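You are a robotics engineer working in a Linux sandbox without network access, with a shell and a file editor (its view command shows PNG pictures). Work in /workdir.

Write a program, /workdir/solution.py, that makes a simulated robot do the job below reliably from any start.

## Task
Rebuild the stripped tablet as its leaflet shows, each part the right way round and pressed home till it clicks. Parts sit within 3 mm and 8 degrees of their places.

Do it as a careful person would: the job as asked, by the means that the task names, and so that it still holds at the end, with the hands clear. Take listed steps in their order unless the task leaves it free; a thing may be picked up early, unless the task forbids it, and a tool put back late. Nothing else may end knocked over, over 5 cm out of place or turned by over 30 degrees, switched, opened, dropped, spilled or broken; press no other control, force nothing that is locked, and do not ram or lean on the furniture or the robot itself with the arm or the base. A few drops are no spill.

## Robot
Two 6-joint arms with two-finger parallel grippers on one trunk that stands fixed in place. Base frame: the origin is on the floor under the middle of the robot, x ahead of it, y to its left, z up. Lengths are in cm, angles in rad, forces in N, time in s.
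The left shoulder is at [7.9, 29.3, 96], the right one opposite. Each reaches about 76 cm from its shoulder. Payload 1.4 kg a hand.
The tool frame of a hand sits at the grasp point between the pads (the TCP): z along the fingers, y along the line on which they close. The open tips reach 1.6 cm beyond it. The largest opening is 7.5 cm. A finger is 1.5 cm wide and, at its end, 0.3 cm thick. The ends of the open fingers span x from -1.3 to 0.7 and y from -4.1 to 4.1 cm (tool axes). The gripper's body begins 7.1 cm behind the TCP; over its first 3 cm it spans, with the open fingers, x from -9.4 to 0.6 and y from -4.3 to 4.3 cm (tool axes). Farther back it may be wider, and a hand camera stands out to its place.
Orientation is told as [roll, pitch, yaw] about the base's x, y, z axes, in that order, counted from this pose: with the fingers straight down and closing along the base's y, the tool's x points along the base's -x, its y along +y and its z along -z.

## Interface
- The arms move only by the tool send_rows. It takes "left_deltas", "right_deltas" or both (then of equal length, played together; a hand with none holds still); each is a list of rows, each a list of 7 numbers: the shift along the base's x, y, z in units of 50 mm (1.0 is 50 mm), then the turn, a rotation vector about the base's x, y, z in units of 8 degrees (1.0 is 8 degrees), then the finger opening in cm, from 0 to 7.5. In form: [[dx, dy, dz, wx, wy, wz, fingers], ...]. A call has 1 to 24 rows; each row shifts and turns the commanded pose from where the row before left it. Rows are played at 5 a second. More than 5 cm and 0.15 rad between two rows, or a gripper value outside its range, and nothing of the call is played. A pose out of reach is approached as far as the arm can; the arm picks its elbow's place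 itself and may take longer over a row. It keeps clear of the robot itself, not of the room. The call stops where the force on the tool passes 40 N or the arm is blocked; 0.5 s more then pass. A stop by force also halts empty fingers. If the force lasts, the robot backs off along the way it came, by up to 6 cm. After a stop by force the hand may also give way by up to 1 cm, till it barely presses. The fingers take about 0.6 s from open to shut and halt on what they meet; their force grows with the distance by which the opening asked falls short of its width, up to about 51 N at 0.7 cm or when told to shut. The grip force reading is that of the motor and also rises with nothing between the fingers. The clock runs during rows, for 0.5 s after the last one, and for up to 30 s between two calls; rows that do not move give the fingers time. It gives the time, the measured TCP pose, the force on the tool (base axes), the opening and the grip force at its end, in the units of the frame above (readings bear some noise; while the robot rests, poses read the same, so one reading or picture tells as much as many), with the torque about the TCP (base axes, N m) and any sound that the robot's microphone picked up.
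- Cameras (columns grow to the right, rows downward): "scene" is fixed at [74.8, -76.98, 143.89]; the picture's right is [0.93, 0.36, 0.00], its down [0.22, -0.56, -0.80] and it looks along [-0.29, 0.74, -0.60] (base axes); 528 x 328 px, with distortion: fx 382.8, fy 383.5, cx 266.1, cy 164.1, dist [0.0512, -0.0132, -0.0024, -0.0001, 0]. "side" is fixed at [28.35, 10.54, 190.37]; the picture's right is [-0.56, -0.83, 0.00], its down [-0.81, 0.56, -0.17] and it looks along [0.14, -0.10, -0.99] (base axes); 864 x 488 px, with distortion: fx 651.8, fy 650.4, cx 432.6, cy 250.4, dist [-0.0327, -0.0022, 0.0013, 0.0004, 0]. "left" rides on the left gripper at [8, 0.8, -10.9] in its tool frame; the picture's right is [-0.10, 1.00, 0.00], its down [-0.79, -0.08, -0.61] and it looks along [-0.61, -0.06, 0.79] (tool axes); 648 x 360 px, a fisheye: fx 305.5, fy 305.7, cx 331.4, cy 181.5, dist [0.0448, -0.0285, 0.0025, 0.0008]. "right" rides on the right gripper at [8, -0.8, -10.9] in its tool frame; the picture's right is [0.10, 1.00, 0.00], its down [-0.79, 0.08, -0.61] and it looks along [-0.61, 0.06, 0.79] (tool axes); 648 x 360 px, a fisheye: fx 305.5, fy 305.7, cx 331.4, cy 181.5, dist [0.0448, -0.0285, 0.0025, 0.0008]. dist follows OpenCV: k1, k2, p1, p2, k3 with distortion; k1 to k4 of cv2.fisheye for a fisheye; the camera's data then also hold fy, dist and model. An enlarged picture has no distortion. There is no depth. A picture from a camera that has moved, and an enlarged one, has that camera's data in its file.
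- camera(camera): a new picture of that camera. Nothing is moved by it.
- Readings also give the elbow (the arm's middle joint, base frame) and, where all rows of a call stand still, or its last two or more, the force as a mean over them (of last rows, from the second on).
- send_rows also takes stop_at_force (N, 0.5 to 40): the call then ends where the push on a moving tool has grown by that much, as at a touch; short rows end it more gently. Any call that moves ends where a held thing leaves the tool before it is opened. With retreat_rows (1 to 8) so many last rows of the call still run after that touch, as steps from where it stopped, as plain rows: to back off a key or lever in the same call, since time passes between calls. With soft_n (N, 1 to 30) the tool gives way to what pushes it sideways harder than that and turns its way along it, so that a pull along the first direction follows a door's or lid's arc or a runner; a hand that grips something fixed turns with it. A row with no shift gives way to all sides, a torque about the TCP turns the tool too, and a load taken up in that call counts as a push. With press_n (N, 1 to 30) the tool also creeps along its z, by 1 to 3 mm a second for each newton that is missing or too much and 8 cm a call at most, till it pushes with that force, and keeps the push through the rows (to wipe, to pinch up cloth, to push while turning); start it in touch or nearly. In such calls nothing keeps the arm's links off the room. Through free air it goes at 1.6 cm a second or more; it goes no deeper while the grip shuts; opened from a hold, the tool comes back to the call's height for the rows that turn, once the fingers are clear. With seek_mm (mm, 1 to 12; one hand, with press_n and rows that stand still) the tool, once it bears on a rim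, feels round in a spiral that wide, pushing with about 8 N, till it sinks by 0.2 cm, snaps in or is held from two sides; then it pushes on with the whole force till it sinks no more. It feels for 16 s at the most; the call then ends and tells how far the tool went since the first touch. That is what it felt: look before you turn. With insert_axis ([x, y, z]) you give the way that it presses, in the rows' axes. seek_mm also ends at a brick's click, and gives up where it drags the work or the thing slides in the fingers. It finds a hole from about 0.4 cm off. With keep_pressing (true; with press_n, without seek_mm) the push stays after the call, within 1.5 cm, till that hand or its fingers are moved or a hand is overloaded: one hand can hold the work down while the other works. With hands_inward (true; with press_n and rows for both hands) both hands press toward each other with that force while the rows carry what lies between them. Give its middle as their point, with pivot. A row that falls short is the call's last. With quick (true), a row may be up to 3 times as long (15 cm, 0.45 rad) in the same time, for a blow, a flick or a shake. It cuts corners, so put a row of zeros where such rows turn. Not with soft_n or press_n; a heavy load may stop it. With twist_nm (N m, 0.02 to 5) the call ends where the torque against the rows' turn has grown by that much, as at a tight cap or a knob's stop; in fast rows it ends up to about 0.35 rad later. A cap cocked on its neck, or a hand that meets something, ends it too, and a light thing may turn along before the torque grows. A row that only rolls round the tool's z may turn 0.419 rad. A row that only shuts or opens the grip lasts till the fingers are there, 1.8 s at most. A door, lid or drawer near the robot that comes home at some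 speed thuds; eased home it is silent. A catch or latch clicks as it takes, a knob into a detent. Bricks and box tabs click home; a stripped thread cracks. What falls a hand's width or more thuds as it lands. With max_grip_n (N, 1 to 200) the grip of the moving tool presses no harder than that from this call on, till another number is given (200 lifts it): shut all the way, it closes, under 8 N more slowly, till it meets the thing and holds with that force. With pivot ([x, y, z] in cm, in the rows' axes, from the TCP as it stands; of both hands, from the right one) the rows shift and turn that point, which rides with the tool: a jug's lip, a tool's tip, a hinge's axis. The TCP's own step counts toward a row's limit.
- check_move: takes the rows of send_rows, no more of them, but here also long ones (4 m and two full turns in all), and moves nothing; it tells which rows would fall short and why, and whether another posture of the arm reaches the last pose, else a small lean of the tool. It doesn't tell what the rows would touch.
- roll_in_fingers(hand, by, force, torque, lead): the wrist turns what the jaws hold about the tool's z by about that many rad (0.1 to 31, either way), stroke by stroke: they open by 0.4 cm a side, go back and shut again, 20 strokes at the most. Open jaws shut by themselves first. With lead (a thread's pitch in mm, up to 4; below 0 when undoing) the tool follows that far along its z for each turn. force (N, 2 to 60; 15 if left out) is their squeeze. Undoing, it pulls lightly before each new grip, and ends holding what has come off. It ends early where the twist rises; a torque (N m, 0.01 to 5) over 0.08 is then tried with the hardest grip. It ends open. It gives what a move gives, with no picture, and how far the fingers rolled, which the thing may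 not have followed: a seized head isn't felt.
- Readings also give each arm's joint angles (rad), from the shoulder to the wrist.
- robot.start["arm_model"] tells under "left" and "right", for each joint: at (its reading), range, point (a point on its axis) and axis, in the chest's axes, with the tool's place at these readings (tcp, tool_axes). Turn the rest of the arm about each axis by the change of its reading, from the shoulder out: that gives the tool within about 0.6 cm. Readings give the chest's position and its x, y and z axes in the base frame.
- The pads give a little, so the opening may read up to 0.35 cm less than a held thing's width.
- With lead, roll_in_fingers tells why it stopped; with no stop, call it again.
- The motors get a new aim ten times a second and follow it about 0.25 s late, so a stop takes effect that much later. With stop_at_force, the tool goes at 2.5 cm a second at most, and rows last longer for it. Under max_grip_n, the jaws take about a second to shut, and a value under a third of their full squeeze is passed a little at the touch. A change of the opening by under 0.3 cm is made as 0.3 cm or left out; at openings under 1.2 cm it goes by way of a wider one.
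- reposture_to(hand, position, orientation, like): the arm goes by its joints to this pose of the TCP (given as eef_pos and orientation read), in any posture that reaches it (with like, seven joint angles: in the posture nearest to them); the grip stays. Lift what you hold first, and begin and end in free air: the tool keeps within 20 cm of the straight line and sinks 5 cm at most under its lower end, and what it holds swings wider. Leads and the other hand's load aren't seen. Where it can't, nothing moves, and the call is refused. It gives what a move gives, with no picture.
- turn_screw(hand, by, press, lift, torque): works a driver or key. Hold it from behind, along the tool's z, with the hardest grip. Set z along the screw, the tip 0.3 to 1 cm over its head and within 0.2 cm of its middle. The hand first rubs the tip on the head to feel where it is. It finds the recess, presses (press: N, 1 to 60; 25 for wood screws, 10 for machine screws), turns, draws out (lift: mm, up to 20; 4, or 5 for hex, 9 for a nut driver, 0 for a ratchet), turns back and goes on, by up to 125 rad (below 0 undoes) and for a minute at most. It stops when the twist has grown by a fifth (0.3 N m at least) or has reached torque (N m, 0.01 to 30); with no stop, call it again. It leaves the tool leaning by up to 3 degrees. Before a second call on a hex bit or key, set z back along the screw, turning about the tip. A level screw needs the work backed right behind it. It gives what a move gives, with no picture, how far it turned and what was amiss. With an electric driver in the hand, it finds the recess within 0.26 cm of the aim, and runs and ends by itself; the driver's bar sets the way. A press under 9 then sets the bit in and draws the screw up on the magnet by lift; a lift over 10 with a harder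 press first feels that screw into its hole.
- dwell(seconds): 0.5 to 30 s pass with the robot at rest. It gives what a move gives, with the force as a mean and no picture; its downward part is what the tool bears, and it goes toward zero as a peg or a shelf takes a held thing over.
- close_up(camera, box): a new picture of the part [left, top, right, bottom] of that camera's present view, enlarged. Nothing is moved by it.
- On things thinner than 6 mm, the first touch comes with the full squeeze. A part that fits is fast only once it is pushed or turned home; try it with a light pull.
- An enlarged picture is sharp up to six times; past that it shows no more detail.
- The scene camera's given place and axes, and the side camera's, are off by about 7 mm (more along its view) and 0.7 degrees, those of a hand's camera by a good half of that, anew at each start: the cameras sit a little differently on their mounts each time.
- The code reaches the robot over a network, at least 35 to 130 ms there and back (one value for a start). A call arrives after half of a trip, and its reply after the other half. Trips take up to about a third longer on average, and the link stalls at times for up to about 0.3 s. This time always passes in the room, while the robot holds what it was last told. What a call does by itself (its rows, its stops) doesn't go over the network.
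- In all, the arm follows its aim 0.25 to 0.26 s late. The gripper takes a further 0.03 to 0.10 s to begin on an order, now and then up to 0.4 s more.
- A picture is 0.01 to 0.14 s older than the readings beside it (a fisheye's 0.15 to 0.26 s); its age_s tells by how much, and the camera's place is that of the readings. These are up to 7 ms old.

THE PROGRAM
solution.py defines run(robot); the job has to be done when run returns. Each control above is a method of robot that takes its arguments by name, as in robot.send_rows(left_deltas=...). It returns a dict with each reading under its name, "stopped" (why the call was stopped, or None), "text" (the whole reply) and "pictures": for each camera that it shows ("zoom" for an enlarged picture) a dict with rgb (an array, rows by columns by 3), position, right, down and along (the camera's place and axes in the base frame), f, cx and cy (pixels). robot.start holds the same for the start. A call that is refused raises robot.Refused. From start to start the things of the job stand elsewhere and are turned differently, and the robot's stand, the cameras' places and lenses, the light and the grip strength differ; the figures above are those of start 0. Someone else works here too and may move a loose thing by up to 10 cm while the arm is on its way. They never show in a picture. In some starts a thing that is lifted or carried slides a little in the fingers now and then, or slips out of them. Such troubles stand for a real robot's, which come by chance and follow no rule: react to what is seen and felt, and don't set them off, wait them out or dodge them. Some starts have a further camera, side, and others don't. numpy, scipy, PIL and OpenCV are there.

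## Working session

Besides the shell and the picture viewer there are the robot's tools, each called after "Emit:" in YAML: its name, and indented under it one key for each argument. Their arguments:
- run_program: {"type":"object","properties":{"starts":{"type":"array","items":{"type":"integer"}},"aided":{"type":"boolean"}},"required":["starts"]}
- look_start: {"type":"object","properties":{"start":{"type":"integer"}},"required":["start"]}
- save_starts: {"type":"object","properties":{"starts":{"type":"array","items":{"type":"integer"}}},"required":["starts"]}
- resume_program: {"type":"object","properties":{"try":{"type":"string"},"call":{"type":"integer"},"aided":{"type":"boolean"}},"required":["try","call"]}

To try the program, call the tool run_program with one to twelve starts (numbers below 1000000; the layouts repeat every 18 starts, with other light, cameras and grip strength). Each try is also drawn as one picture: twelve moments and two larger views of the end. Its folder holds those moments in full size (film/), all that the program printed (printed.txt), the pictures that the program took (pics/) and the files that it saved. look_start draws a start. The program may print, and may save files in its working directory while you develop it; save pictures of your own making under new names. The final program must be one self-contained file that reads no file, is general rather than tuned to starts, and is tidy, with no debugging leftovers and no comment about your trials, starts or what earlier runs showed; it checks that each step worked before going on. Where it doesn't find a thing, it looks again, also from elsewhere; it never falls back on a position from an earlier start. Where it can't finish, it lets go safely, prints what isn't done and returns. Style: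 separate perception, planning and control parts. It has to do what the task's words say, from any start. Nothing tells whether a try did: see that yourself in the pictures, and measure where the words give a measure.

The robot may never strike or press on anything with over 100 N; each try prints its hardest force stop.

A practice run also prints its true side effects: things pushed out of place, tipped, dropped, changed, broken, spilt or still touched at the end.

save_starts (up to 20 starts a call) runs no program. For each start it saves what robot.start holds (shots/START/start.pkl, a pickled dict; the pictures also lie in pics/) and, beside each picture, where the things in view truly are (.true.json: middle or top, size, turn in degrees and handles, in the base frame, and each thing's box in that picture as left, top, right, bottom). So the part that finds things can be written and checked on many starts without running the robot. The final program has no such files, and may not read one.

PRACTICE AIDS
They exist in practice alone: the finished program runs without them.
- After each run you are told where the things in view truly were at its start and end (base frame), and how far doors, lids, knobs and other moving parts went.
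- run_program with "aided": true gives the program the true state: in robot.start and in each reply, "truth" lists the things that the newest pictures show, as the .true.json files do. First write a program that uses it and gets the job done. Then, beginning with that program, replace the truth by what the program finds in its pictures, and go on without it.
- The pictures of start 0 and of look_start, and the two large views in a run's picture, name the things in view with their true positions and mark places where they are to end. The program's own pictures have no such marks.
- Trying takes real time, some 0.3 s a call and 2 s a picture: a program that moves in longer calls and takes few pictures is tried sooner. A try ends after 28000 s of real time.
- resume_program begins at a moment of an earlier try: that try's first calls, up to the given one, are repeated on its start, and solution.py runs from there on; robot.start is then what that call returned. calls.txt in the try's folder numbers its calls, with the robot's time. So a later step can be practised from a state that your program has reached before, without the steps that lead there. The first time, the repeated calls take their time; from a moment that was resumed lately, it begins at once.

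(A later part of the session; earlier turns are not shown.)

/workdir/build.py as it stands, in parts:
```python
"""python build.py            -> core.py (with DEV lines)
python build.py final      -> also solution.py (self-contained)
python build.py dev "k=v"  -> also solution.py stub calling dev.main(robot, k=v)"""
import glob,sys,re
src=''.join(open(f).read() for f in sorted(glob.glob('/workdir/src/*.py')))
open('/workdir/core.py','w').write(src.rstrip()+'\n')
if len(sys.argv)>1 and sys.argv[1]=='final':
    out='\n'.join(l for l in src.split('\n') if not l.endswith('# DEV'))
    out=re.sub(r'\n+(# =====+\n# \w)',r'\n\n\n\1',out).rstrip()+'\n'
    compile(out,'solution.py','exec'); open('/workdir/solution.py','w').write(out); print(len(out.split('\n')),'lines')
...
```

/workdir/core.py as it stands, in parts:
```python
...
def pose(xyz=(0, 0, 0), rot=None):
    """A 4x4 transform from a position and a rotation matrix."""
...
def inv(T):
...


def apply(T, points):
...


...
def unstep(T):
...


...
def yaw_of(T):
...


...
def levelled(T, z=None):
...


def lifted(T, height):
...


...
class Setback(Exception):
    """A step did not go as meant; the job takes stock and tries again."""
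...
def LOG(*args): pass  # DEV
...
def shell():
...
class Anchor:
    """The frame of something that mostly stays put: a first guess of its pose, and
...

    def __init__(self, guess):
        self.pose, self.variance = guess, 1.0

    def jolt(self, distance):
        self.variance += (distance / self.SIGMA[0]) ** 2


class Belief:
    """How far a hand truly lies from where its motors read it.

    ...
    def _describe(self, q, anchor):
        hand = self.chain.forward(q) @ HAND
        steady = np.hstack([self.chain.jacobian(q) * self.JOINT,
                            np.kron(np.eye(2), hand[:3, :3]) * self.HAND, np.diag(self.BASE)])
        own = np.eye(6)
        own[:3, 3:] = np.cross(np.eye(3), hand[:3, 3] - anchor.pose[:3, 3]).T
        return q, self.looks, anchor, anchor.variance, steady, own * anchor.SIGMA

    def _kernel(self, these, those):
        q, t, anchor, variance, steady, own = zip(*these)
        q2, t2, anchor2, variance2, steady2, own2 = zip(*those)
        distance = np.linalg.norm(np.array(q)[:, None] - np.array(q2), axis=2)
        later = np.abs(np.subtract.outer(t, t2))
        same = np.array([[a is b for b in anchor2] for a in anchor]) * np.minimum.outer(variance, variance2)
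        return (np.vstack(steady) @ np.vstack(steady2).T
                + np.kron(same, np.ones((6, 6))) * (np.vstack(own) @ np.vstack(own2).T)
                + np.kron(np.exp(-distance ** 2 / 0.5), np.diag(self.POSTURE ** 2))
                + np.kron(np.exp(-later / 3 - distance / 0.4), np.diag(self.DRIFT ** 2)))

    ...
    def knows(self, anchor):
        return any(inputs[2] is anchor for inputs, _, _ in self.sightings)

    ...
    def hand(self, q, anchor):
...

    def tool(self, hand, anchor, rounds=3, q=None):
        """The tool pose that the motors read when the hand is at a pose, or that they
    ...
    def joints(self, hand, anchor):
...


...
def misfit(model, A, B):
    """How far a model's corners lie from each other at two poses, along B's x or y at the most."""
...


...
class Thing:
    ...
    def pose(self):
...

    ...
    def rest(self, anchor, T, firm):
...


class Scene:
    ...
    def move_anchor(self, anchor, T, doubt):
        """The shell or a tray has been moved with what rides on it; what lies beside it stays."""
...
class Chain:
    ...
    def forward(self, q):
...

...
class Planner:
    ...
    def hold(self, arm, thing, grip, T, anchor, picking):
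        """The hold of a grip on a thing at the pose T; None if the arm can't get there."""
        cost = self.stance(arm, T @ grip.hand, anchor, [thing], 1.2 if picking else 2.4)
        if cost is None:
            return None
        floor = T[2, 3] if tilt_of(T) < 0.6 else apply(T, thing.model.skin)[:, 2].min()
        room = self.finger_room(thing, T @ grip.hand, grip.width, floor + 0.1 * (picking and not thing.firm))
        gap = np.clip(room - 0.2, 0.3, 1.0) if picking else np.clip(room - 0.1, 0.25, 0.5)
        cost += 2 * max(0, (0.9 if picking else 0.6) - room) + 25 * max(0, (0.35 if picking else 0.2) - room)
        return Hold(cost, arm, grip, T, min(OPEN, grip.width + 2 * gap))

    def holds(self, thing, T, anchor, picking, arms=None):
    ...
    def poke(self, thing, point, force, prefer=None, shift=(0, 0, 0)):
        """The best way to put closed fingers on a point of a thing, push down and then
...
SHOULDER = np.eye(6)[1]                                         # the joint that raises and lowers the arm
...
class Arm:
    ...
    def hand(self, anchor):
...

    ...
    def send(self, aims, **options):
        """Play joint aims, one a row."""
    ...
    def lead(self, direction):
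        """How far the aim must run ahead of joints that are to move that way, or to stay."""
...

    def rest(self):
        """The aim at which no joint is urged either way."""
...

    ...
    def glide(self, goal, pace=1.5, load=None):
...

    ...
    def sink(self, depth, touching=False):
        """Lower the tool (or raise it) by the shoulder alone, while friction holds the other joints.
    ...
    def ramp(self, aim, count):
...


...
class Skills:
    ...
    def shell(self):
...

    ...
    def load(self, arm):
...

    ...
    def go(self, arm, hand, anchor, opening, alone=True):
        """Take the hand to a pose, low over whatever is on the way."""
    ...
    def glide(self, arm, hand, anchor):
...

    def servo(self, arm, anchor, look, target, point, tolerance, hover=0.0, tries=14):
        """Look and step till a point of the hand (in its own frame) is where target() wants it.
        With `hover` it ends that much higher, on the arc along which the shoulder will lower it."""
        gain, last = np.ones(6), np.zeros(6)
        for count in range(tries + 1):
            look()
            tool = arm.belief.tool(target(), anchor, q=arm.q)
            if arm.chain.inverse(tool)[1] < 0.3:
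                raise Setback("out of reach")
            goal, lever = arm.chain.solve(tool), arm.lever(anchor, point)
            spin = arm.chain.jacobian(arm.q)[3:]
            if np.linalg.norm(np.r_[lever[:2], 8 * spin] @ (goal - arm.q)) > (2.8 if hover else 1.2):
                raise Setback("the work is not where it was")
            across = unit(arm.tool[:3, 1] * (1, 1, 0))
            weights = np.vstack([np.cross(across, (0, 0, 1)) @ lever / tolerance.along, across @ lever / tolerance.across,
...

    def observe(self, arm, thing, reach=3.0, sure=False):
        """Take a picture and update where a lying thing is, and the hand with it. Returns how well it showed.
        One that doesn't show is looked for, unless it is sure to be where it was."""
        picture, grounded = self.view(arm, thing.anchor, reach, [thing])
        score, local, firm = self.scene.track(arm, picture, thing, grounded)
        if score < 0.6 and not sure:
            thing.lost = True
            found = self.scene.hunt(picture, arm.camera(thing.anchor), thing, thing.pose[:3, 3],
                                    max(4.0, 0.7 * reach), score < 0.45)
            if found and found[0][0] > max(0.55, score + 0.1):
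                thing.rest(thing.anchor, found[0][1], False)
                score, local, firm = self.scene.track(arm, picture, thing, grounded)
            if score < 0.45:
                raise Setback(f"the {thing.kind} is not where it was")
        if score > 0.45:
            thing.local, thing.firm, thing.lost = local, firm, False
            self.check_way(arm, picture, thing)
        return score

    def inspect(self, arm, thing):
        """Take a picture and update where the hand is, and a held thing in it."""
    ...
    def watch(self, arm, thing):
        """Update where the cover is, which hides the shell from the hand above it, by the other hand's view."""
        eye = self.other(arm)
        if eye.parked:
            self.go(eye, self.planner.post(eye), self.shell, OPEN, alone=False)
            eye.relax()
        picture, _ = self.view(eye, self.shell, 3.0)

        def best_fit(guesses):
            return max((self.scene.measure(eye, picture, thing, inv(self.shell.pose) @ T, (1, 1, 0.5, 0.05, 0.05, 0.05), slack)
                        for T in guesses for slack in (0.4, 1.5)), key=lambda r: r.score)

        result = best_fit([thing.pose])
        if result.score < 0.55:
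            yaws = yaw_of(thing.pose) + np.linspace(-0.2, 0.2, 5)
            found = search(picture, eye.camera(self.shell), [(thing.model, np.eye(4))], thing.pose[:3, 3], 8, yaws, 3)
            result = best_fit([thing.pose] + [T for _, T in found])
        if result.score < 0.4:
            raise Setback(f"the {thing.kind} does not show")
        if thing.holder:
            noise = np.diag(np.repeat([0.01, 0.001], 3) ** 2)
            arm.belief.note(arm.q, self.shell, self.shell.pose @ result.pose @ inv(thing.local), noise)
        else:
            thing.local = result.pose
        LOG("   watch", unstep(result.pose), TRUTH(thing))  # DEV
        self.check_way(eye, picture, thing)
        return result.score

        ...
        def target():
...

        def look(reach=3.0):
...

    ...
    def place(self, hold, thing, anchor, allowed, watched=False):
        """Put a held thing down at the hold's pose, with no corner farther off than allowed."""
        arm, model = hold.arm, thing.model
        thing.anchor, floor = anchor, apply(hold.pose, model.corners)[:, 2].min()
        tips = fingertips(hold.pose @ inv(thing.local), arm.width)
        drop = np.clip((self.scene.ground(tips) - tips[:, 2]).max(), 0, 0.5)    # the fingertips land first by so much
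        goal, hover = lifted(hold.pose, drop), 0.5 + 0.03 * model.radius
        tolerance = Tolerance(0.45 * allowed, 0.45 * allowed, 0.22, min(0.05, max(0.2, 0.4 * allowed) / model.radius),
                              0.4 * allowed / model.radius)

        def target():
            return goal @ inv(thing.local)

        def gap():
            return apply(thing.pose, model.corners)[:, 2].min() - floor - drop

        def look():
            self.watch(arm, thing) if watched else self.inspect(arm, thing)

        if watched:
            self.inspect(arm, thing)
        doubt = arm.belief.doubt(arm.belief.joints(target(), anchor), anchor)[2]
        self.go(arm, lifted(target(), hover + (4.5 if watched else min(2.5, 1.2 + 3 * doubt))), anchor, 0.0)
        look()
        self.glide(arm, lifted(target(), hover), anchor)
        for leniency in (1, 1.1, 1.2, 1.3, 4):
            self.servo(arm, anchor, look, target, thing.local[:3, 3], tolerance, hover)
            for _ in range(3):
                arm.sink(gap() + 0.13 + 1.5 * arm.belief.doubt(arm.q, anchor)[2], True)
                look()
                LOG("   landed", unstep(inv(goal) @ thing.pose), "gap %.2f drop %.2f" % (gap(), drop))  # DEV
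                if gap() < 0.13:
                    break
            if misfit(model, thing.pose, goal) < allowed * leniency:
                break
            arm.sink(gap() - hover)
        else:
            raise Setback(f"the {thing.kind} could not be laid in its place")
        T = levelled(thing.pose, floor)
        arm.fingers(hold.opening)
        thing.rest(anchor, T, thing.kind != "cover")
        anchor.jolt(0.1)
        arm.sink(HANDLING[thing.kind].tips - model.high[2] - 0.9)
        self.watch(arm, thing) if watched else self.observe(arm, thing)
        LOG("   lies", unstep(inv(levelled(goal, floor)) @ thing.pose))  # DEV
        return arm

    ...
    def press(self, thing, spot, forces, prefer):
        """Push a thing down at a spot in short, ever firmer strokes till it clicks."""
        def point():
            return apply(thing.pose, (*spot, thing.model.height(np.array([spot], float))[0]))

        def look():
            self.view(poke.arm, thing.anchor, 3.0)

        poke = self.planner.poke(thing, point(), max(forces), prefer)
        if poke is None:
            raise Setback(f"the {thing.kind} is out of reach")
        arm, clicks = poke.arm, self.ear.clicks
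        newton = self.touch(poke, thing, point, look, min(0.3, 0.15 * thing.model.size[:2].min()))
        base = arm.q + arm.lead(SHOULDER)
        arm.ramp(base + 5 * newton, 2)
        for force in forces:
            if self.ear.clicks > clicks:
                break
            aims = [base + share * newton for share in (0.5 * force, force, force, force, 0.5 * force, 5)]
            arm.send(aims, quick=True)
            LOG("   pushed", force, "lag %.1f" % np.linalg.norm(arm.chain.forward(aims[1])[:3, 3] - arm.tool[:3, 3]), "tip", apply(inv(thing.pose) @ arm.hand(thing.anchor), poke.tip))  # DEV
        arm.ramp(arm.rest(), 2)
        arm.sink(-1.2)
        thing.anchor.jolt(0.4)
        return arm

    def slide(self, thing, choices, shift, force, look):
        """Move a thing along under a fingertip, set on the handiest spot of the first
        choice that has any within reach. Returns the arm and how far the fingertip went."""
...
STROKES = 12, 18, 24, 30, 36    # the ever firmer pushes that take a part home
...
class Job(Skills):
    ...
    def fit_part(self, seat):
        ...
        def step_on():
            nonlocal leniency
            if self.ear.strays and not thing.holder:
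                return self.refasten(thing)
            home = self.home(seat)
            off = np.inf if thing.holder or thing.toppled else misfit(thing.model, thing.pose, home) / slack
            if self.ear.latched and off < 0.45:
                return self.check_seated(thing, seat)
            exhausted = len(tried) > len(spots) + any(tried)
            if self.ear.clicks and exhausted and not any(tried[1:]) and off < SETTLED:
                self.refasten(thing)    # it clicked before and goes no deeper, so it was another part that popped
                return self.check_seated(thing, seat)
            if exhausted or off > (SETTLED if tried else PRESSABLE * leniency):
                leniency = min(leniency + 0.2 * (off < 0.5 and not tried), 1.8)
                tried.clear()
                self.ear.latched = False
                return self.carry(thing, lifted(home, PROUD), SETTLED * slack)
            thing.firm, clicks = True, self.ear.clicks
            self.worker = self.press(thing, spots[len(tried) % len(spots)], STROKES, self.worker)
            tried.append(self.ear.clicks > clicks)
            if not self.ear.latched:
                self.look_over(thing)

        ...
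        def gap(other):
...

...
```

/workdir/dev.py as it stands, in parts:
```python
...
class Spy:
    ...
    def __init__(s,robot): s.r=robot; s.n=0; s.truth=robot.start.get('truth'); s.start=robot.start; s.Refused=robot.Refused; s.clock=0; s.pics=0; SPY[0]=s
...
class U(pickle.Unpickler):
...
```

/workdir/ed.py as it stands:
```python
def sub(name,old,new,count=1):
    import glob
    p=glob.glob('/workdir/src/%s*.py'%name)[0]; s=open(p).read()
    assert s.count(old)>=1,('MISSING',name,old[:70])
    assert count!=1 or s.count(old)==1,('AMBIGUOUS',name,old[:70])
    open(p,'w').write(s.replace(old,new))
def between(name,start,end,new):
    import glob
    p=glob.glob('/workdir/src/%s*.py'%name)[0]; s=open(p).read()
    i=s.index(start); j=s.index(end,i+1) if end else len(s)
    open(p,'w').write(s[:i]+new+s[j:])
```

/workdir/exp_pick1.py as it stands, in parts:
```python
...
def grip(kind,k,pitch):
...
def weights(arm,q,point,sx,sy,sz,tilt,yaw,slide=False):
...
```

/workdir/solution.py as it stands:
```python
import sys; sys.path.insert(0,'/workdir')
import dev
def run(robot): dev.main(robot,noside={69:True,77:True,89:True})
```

```bash
cd /workdir; sed -n '/    def doubt/,$p' src/20_vision.py | tail -24; cat > t57.py <<'E'
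import dev,core,glob
from dev import *
class S: pass
SPY[0]=S()
def offset(b,anchor):
    tot=np.zeros(6)
    for (i,_,_),w in zip(b.sightings,b.weights.reshape(-1,6)):
        if i[2] is anchor: tot+=i[3]*anchor.SIGMA*(i[5].T@w)
    return tot
for run in sorted(glob.glob('runs/035*')+glob.glob('runs/034*')):
    out=[]
    for k in sorted(int(f.split('/')[-1][:-4]) for f in glob.glob(run+'/ck/*.pkl')):
        J,n,N0=U(open(f'{run}/ck/{k}.pkl','rb')).load()
        arm=J.worker or J.arms[0]
        o=offset(arm.belief,J.shell); out.append(np.linalg.norm(o[:2])+20*abs(o[5]))
    print(run[5:],np.round(out,1)[[0,1,4,8,12,14,-2,-1]],'last',o.round(2),'pose',J.shell.pose[:2,3].round(1),round(np.degrees(yaw_of(J.shell.pose))))
E
python t57.py
```

```text
    def doubt(self, q, anchor):
        """The standard deviation that is left in the error."""
        this = [self._describe(q, anchor)]
        covariance = self._kernel(this, this)
        if self.sightings:
            cross = self._kernel(this, [s[0] for s in self.sightings])
            covariance -= cross @ self.precision @ cross.T
        return np.sqrt(np.abs(np.diag(covariance)) + self.DRIFT ** 2)

    def hand(self, q, anchor):
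        error, read = self.error(q, anchor), self.chain.forward(q) @ HAND
        return pose(read[:3, 3] + error[:3], turn(error[3:]) @ read[:3, :3])

    def tool(self, hand, anchor, rounds=3, q=None):
        """The tool pose that the motors read when the hand is at a pose, or that they
        would read if the error stayed as it is at the angles q."""
        tool = hand @ inv(HAND)
        for _ in range(rounds if q is None else 1):
            error = self.error(self.chain.inverse(tool)[0] if q is None else q, anchor)
            tool = pose(hand[:3, 3] - error[:3], turn(-error[3:]) @ hand[:3, :3]) @ inv(HAND)
        return tool

    def joints(self, hand, anchor):
        return self.chain.solve(self.tool(hand, anchor))
034_start46 [1.5 2.  1.8 2.6 2.8 2.8 2.9 2.8] last [-2.59 -0.08  0.02  0.   -0.   -0.01] pose [37.   7.8] -91
034_start48 [0.8 1.5 0.4 0.2 0.3 0.4 0.5 0.3] last [-0.23  0.08 -0.    0.   -0.   -0.  ] pose [49.1 13. ] -90
034_start57 [1.  1.4 1.1 0.9 1.1 0.9 1.5 1.6] last [ 1.09  0.01  0.03  0.   -0.   -0.03] pose [45.8 -1.8] -87
034_start66 [1.  2.1 1.  1.6 1.7 1.9 1.9 1.9] last [-1.4   0.42  0.03  0.   -0.    0.02] pose [48.3 13.8] -90
034_start67 [1.7 0.5 2.1 2.1 0.9 1.5 2.  0.9] last [-0.37 -0.26 -0.03 -0.   -0.   -0.02] pose [45.1  3.7] -91
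034_start68 [1.6 1.6 1.5 2.  2.5 2.6 2.7 2.7] last [-1.88 -0.98  0.01  0.   -0.    0.03] pose [37.6 16.9] -90
034_start69 [1.  1.  0.9 0.8 1.1 1.1 1.  0.8] last [ 0.53  0.34  0.02  0.   -0.    0.01] pose [50.4 18.6] -90
034_start70 [0.3 1.  1.  1.  1.1 1.3 1.3 1.4] last [-1.37  0.23  0.   -0.   -0.   -0.  ] pose [38.6 13.1] -90
034_start72 [1.  0.4 1.2 0.9 1.1 1.1 1.1 1.1] last [ 0.91  0.13 -0.05  0.   -0.   -0.01] pose [49.5 13.6] -89
034_start74 [0.7 1.6 1.3 1.9 1.5 1.5 2.2 1.7] last [-1.5   0.26 -0.1  -0.   -0.   -0.01] pose [49.6 -1.5] -84
034_start80 [0.8 2.4 1.  0.5 0.7 0.8 2.8 0.9] last [-0.55 -0.07 -0.01  0.   -0.   -0.02] pose [42.7  3.4] -90
034_start81 [0.5 1.3 1.6 1.  1.  2.2 1.1 1.1] last [-0.72  0.63 -0.07  0.   -0.   -0.01] pose [38.4  3.3] -90
035_start69 [1.1 1.  0.7 0.4 0.4 0.5 0.6 0.6] last [ 0.26  0.31  0.06  0.   -0.   -0.01] pose [50.8 18.5] -90
035_start73 [1.3 1.4 1.1 1.3 1.4 1.2 1.  1.1] last [ 0.77  0.49  0.01  0.   -0.   -0.01] pose [38.   8.4] -90
035_start75 [0.4 1.  1.7 0.7 1.8 1.7 0.7 1.8] last [-1.51 -0.4  -0.04 -0.   -0.   -0.01] pose [45.7 -2. ] -87
035_start76 [1.  0.7 1.2 1.1 1.  1.1 1.  0.7] last [ 0.2  -0.54 -0.15 -0.   -0.   -0.01] pose [48.3  8.2] -92
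035_start77 [0.5 0.5 0.4 0.5 0.4 0.2 0.9 0.3] last [-0.18 -0.11 -0.   -0.   -0.   -0.  ] pose [43.3 -1.9] -90
035_start78 [1.4 1.5 1.3 1.4 1.1 1.  1.  1. ] last [-0.99 -0.32 -0.02 -0.   -0.    0.  ] pose [44.9  3.2] -90
035_start79 [1.  1.2 1.4 0.7 0.9 0.8 0.9 0.9] last [-0.09  0.56 -0.01 -0.   -0.   -0.01] pose [44.5 19. ] -90
035_start83 [1.5 2.1 2.  1.8 1.8 1.4 1.8 1.5] last [-0.81  0.86 -0.01 -0.   -0.    0.02] pose [50.5  4.2] -91
035_start85 [ 1.8  2.2  0.3  2.1  1.7 14.7 15.1 15.2] last [ 8.1  -2.87  0.17 -0.01  0.    0.33] pose [47.   3.9] -91
035_start89 [1.3 0.9 1.  1.2 1.  1.  1.4 1.1] last [-0.05  1.04 -0.09 -0.   -0.    0.  ] pose [45.2 -1.8] -90
035_start90 [1.  1.  0.8 0.7 0.6 0.6 0.4 0.6] last [-0.23 -0.35 -0.01  0.   -0.    0.01] pose [48.6 12.6] -89
035_start92 [1.6 1.8 1.4 1.8 1.4 1.4 1.8 1.4] last [-0.9  -0.75 -0.13 -0.   -0.    0.01] pose [50.8 -2.8] -81
```

```bash
cd /workdir; cat > e36.py <<'E'
from ed import *
# a part that clicks while it is still held is let go at once
sub('50','''    def servo(self, arm, anchor, look, target, point, tolerance, hover=0.0, tries=14):
        """Look and step till a point of the hand (in its own frame) is where target() wants it.
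        With `hover` it ends that much higher, on the arc along which the shoulder will lower it."""
        gain, last = np.ones(6), np.zeros(6)
        for count in range(tries + 1):
            look()
''','''    def servo(self, arm, anchor, look, target, point, tolerance, hover=0.0, tries=14, done=lambda: False):
        """Look and step till a point of the hand (in its own frame) is where target() wants it, or till done().
        With `hover` it ends that much higher, on the arc along which the shoulder will lower it."""
        gain, last = np.ones(6), np.zeros(6)
        for count in range(tries + 1):
            look()
            if done():
                return
''')
between('50','''        if watched:
            self.inspect(arm, thing)
        doubt''','''        T = levelled(thing.pose, floor)''','''        def caught():
            return self.ear.latched and gap() < 0.3

        def land():
            for leniency in (1, 1.1, 1.2, 1.3, 4):
                self.servo(arm, anchor, look, target, thing.local[:3, 3], tolerance, hover, done=caught)
                for _ in range(0 if caught() else 3):
                    arm.sink(gap() + 0.13 + 1.5 * arm.belief.doubt(arm.q, anchor)[2], True)
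                    look()
                    LOG("   landed", unstep(inv(goal) @ thing.pose), "gap %.2f drop %.2f" % (gap(), drop))  # DEV
                    if gap() < 0.13:
                        break
                if caught() or misfit(model, thing.pose, goal) < allowed * leniency:
                    return
                arm.sink(gap() - hover)
            raise Setback(f"the {thing.kind} could not be laid in its place")

        if watched:
            self.inspect(arm, thing)
        doubt = arm.belief.doubt(arm.belief.joints(target(), anchor), anchor)[2]
        self.go(arm, lifted(target(), hover + (4.5 if watched else min(2.5, 1.2 + 3 * doubt))), anchor, 0.0)
        look()
        self.glide(arm, lifted(target(), hover), anchor)
        try:
            land()
        except Setback:
            if not caught():
                raise
''')
sub('50','''        """Put a held thing down at the hold's pose, with no corner farther off than allowed."""''',
'''        """Put a held thing down at the hold's pose, with no corner farther off than allowed.
        One that its seat catches is let go at once, since lifting it would lift the shell."""''')
# a press that the arm's guard ends still counts as a press
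sub('50','''        base = arm.q + arm.lead(SHOULDER)
        arm.ramp(base + 5 * newton, 2)
        for force in forces:
            if self.ear.clicks > clicks:
                break
            aims = [base + share * newton for share in (0.5 * force, force, force, force, 0.5 * force, 5)]
            arm.send(aims, quick=True)
            LOG("   pushed", force, "lag %.1f" % np.linalg.norm(arm.chain.forward(aims[1])[:3, 3] - arm.tool[:3, 3]), "tip", apply(inv(thing.pose) @ arm.hand(thing.anchor), poke.tip))  # DEV
        arm.ramp(arm.rest(), 2)
        arm.sink(-1.2)
        thing.anchor.jolt(0.4)
        return arm
''','''        base = arm.q + arm.lead(SHOULDER)
        try:
            arm.ramp(base + 5 * newton, 2)
            for force in itertools.takewhile(lambda _: self.ear.clicks == clicks, forces):
                aims = [base + share * newton for share in (0.5 * force, force, force, force, 0.5 * force, 5)]
                arm.send(aims, quick=True)
                LOG("   pushed", force, "lag %.1f" % np.linalg.norm(arm.chain.forward(aims[1])[:3, 3] - arm.tool[:3, 3]), "tip", apply(inv(thing.pose) @ arm.hand(thing.anchor), poke.tip))  # DEV
            arm.ramp(arm.rest(), 2)
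            arm.sink(-1.2)
        except Setback:     # the arm could push no harder and has drawn back
            self.planner.snags.append(self.errand)
            thing.anchor.jolt(1.0)
        thing.anchor.jolt(0.4)
        return arm
''')
sub('60','''self.press(thing, spots[len(tried) % len(spots)], STROKES, self.worker)''','''self.press(thing, spots[len(tried) % len(spots)], STROKES[:4 + bool(tried)], self.worker)''')
# the fingers close level
sub('35','''        cost += 2 * max(0, (0.9 if picking else 0.6) - room) + 25 * max(0, (0.35 if picking else 0.2) - room)
''','''        cost += 2 * max(0, (0.9 if picking else 0.6) - room) + 25 * max(0, (0.35 if picking else 0.2) - room)
        cost += 15 * picking * max(0, abs(T[2, :3] @ grip.hand[:3, 1]) - 0.25)      # one finger stands far below the other
''')
# anchors that creep are renewed
sub('20','''    def __init__(self, guess):
        self.pose, self.variance = guess, 1.0

''','''    def __init__(self, guess):
        self.pose = guess
        self.renew()

    def renew(self):
        """Count the guess as a new one, of whose error earlier sightings tell nothing."""
        self.variance, self.token = 1.0, object()

''')
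sub('20','''        return q, self.looks, anchor, anchor.variance''','''        return q, self.looks, anchor.token, anchor.variance''')
sub('20','''        q, t, anchor, variance, steady, own = zip(*these)
        q2, t2, anchor2, variance2, steady2, own2 = zip(*those)''','''        q, t, token, variance, steady, own = zip(*these)
        q2, t2, token2, variance2, steady2, own2 = zip(*those)''')
sub('20','''[[a is b for b in anchor2] for a in anchor]''','''[[a is b for b in token2] for a in token]''')
sub('20','''inputs[2] is anchor for''','''inputs[2] is anchor.token for''')
sub('50','''    def observe(self, arm, thing''','''    def follow_creep(self):
        """Guess the shell's or a tray's pose anew when many small pushes have added up."""
        for arm, base in itertools.product(self.arms, self.scene.bases.values()):
            T = arm.hand(Anchor(base.pose)) @ inv(arm.hand(base.anchor)) @ base.pose
            if misfit(base.model, T, base.pose) > 4:
                LOG("   CREPT", base.kind, unstep(inv(base.pose) @ T))  # DEV
                self.scene.move_anchor(base.anchor, T, 0)
                base.anchor.renew()

    def observe(self, arm, thing''')
sub('60','''            try:
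                if thing.holder:
                    self.check_grip''','''            try:
                self.follow_creep()
                if thing.holder:
                    self.check_grip''')
E
python e36.py; python build.py; cat > t57.py <<'E'
import dev,core,glob
from dev import *
class S: pass
SPY[0]=S(); core.LOG=print
for run in sorted(glob.glob('runs/035*')+glob.glob('runs/034*')):
    out=[]
    for k in sorted(int(f.split('/')[-1][:-4]) for f in glob.glob(run+'/ck/*.pkl')):
        J,n,N0=U(open(f'{run}/ck/{k}.pkl','rb')).load()
        for b in J.scene.bases.values(): b.anchor.token=b.anchor
        out.append([misfit(b.model,arm.hand(Anchor(b.pose)) @ inv(arm.hand(b.anchor)) @ b.pose,b.pose) for arm in J.arms for b in J.scene.bases.values()])
        if max(out[-1])>4: print(k); J.follow_creep(); print(J.shell.pose[:3,3],np.degrees(yaw_of(J.shell.pose)))
    print(run[5:],np.max(out,0).round(1))
E
python t57.py
```

```text
034_start46 [2.8 1.  0.5 1.9 1.4 0. ]
034_start48 [0.5 3.3 0.6 1.8 3.1 0. ]
034_start57 [1.4 0.  1.9 1.  0.3 0.5]
034_start66 [1.7 1.1 0.7 2.8 2.2 0. ]
034_start67 [2.  0.  3.1 0.6 0.3 0. ]
034_start68 [2.3 1.2 1.1 3.4 2.3 0. ]
034_start69 [1.  1.1 0.8 0.6 0.7 0. ]
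034_start70 [1.4 1.  0.2 0.7 0.5 0. ]
034_start72 [1.2 1.  1.3 0.4 0.6 0. ]
034_start74 [2.  0.  0.6 1.6 1.2 0. ]
034_start80 [0.8 0.  0.7 2.9 2.1 0. ]
034_start81 [0.8 0.  0.4 2.  1.6 0. ]
035_start69 [0.8 1.1 0.8 0.7 0.9 0. ]
035_start73 [1.4 1.5 1.4 1.3 0.9 0. ]
035_start75 [0.9 0.  1.4 1.7 1.2 0.9]
035_start76 [1.  0.5 1.1 0.8 0.5 0. ]
035_start77 [1.1 0.  1.5 0.4 0.6 1. ]
035_start78 [1.1 0.7 1.4 1.1 0.9 0. ]
035_start79 [1.1 1.2 1.1 1.5 1.5 0. ]
035_start83 [1.7 1.4 1.4 1.1 1.  0. ]
1482
   CREPT shell [-4.254 -7.486 -0.323 -0.013 -0.013 -0.32 ]
[39.602  8.215 74.55 ] -109.001903320529
1542
   CREPT shell [-4.443 -7.204 -0.055 -0.004 -0.015 -0.326]
[39.887  8.401 74.55 ] -109.36588990919407
1603
   CREPT shell [-4.083 -7.556 -0.326 -0.013 -0.012 -0.329]
[39.53   8.045 74.55 ] -109.50678448808355
1684
   CREPT shell [-4.173 -7.383 -0.095 -0.006 -0.012 -0.328]
[39.704  8.133 74.55 ] -109.45553783422656
035_start85 [11.9  0.   2.6  9.4  0.9  0. ]
035_start89 [1.3 0.  0.8 1.1 0.5 0. ]
035_start90 [0.7 1.  1.  0.9 0.8 0. ]
035_start92 [1.7 0.  2.  1.2 0.8 0. ]
```

```bash
cd /workdir; for r in 035_start73 035_start78 035_start83 034_start69 034_start72; do echo $r; python lg.py $r | grep -B3 -A0 "STOPPED.*\(blocked\|force\)" | cut -c1-160; done
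```

```text
035_start73
406 pushed 12 lag 7.7 tip [0.024 -0.093 0.1]
407 pushed 18 lag 10.9 tip [0.016 -0.085 0.09]
408 pushed 24 lag 14.2 tip [-0.026 -0.027 0.101]
409 STOPPED send_rows stopped in row 5 (right hand): the arm was blocked (hand on something outside); the commanded pose is now the measured one
035_start78
170 pushed 12 lag 8.3 tip [0.293 -0.137 0.069]
171 pushed 18 lag 11.9 tip [0.267 -0.119 0.079]
172 pushed 24 lag 15.5 tip [0.217 -0.108 0.073]
173 STOPPED send_rows stopped in row 5 (right hand): the arm was blocked (hand on something outside); the commanded pose is now the measured one
035_start83
755 pushed 12 lag 8.9 tip [-0.304 -0.151 -0.013]
756 pushed 18 lag 12.6 tip [-0.332 -0.149 -0.016]
757 pushed 24 lag 16.3 tip [-0.339 -0.114 -0.027]
758 STOPPED send_rows stopped in row 5 (left hand): the arm was blocked (hand on something outside); the commanded pose is now the measured one
--
1418 haul 11.9 against inf [-12.686 4.617 0.]
1418 slide battery right spot [-1.5 -2.9 0.64] shift [-12.686 4.617 0.] pitch 40
   servo x2 e 0.9
1433 STOPPED send_rows stopped in row 4 (right hand): the arm was blocked (hand on something outside); the commanded pose is now the measured one
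--
1435 haul 12.6 against inf [-12.686 4.617 0.]
1435 slide battery right spot [-1.5 -2.9 0.64] shift [-12.686 4.617 0.] pitch 40
   servo x4 e 0.6
1451 STOPPED send_rows stopped in row 4 (right hand): the arm was blocked (hand on something outside); the commanded pose is now the measured one
034_start69
374 pushed 12 lag 6.4 tip [0.117 -0.253 0.146]
375 pushed 18 lag 9.0 tip [0.123 -0.24 0.146]
376 pushed 24 lag 11.6 tip [0.118 -0.231 0.099]
377 STOPPED send_rows stopped in row 5 (left hand): the arm was blocked (hand on something outside); the commanded pose is now the measured one
034_start72
   servo x2 e 0.8
468 pushed 12 lag 6.9 tip [-0.191 0.14 -0.046]
469 pushed 18 lag 9.9 tip [-0.181 0.16 -0.019]
470 STOPPED send_rows stopped in row 5 (left hand): the force on the tool passed its limit at 40 N (the readings are from after the stop); the commanded pose is
```

```bash
cd /workdir; python build.py dev "noside={95:True,96:True,101:True}"
```

```text
(no output)
```

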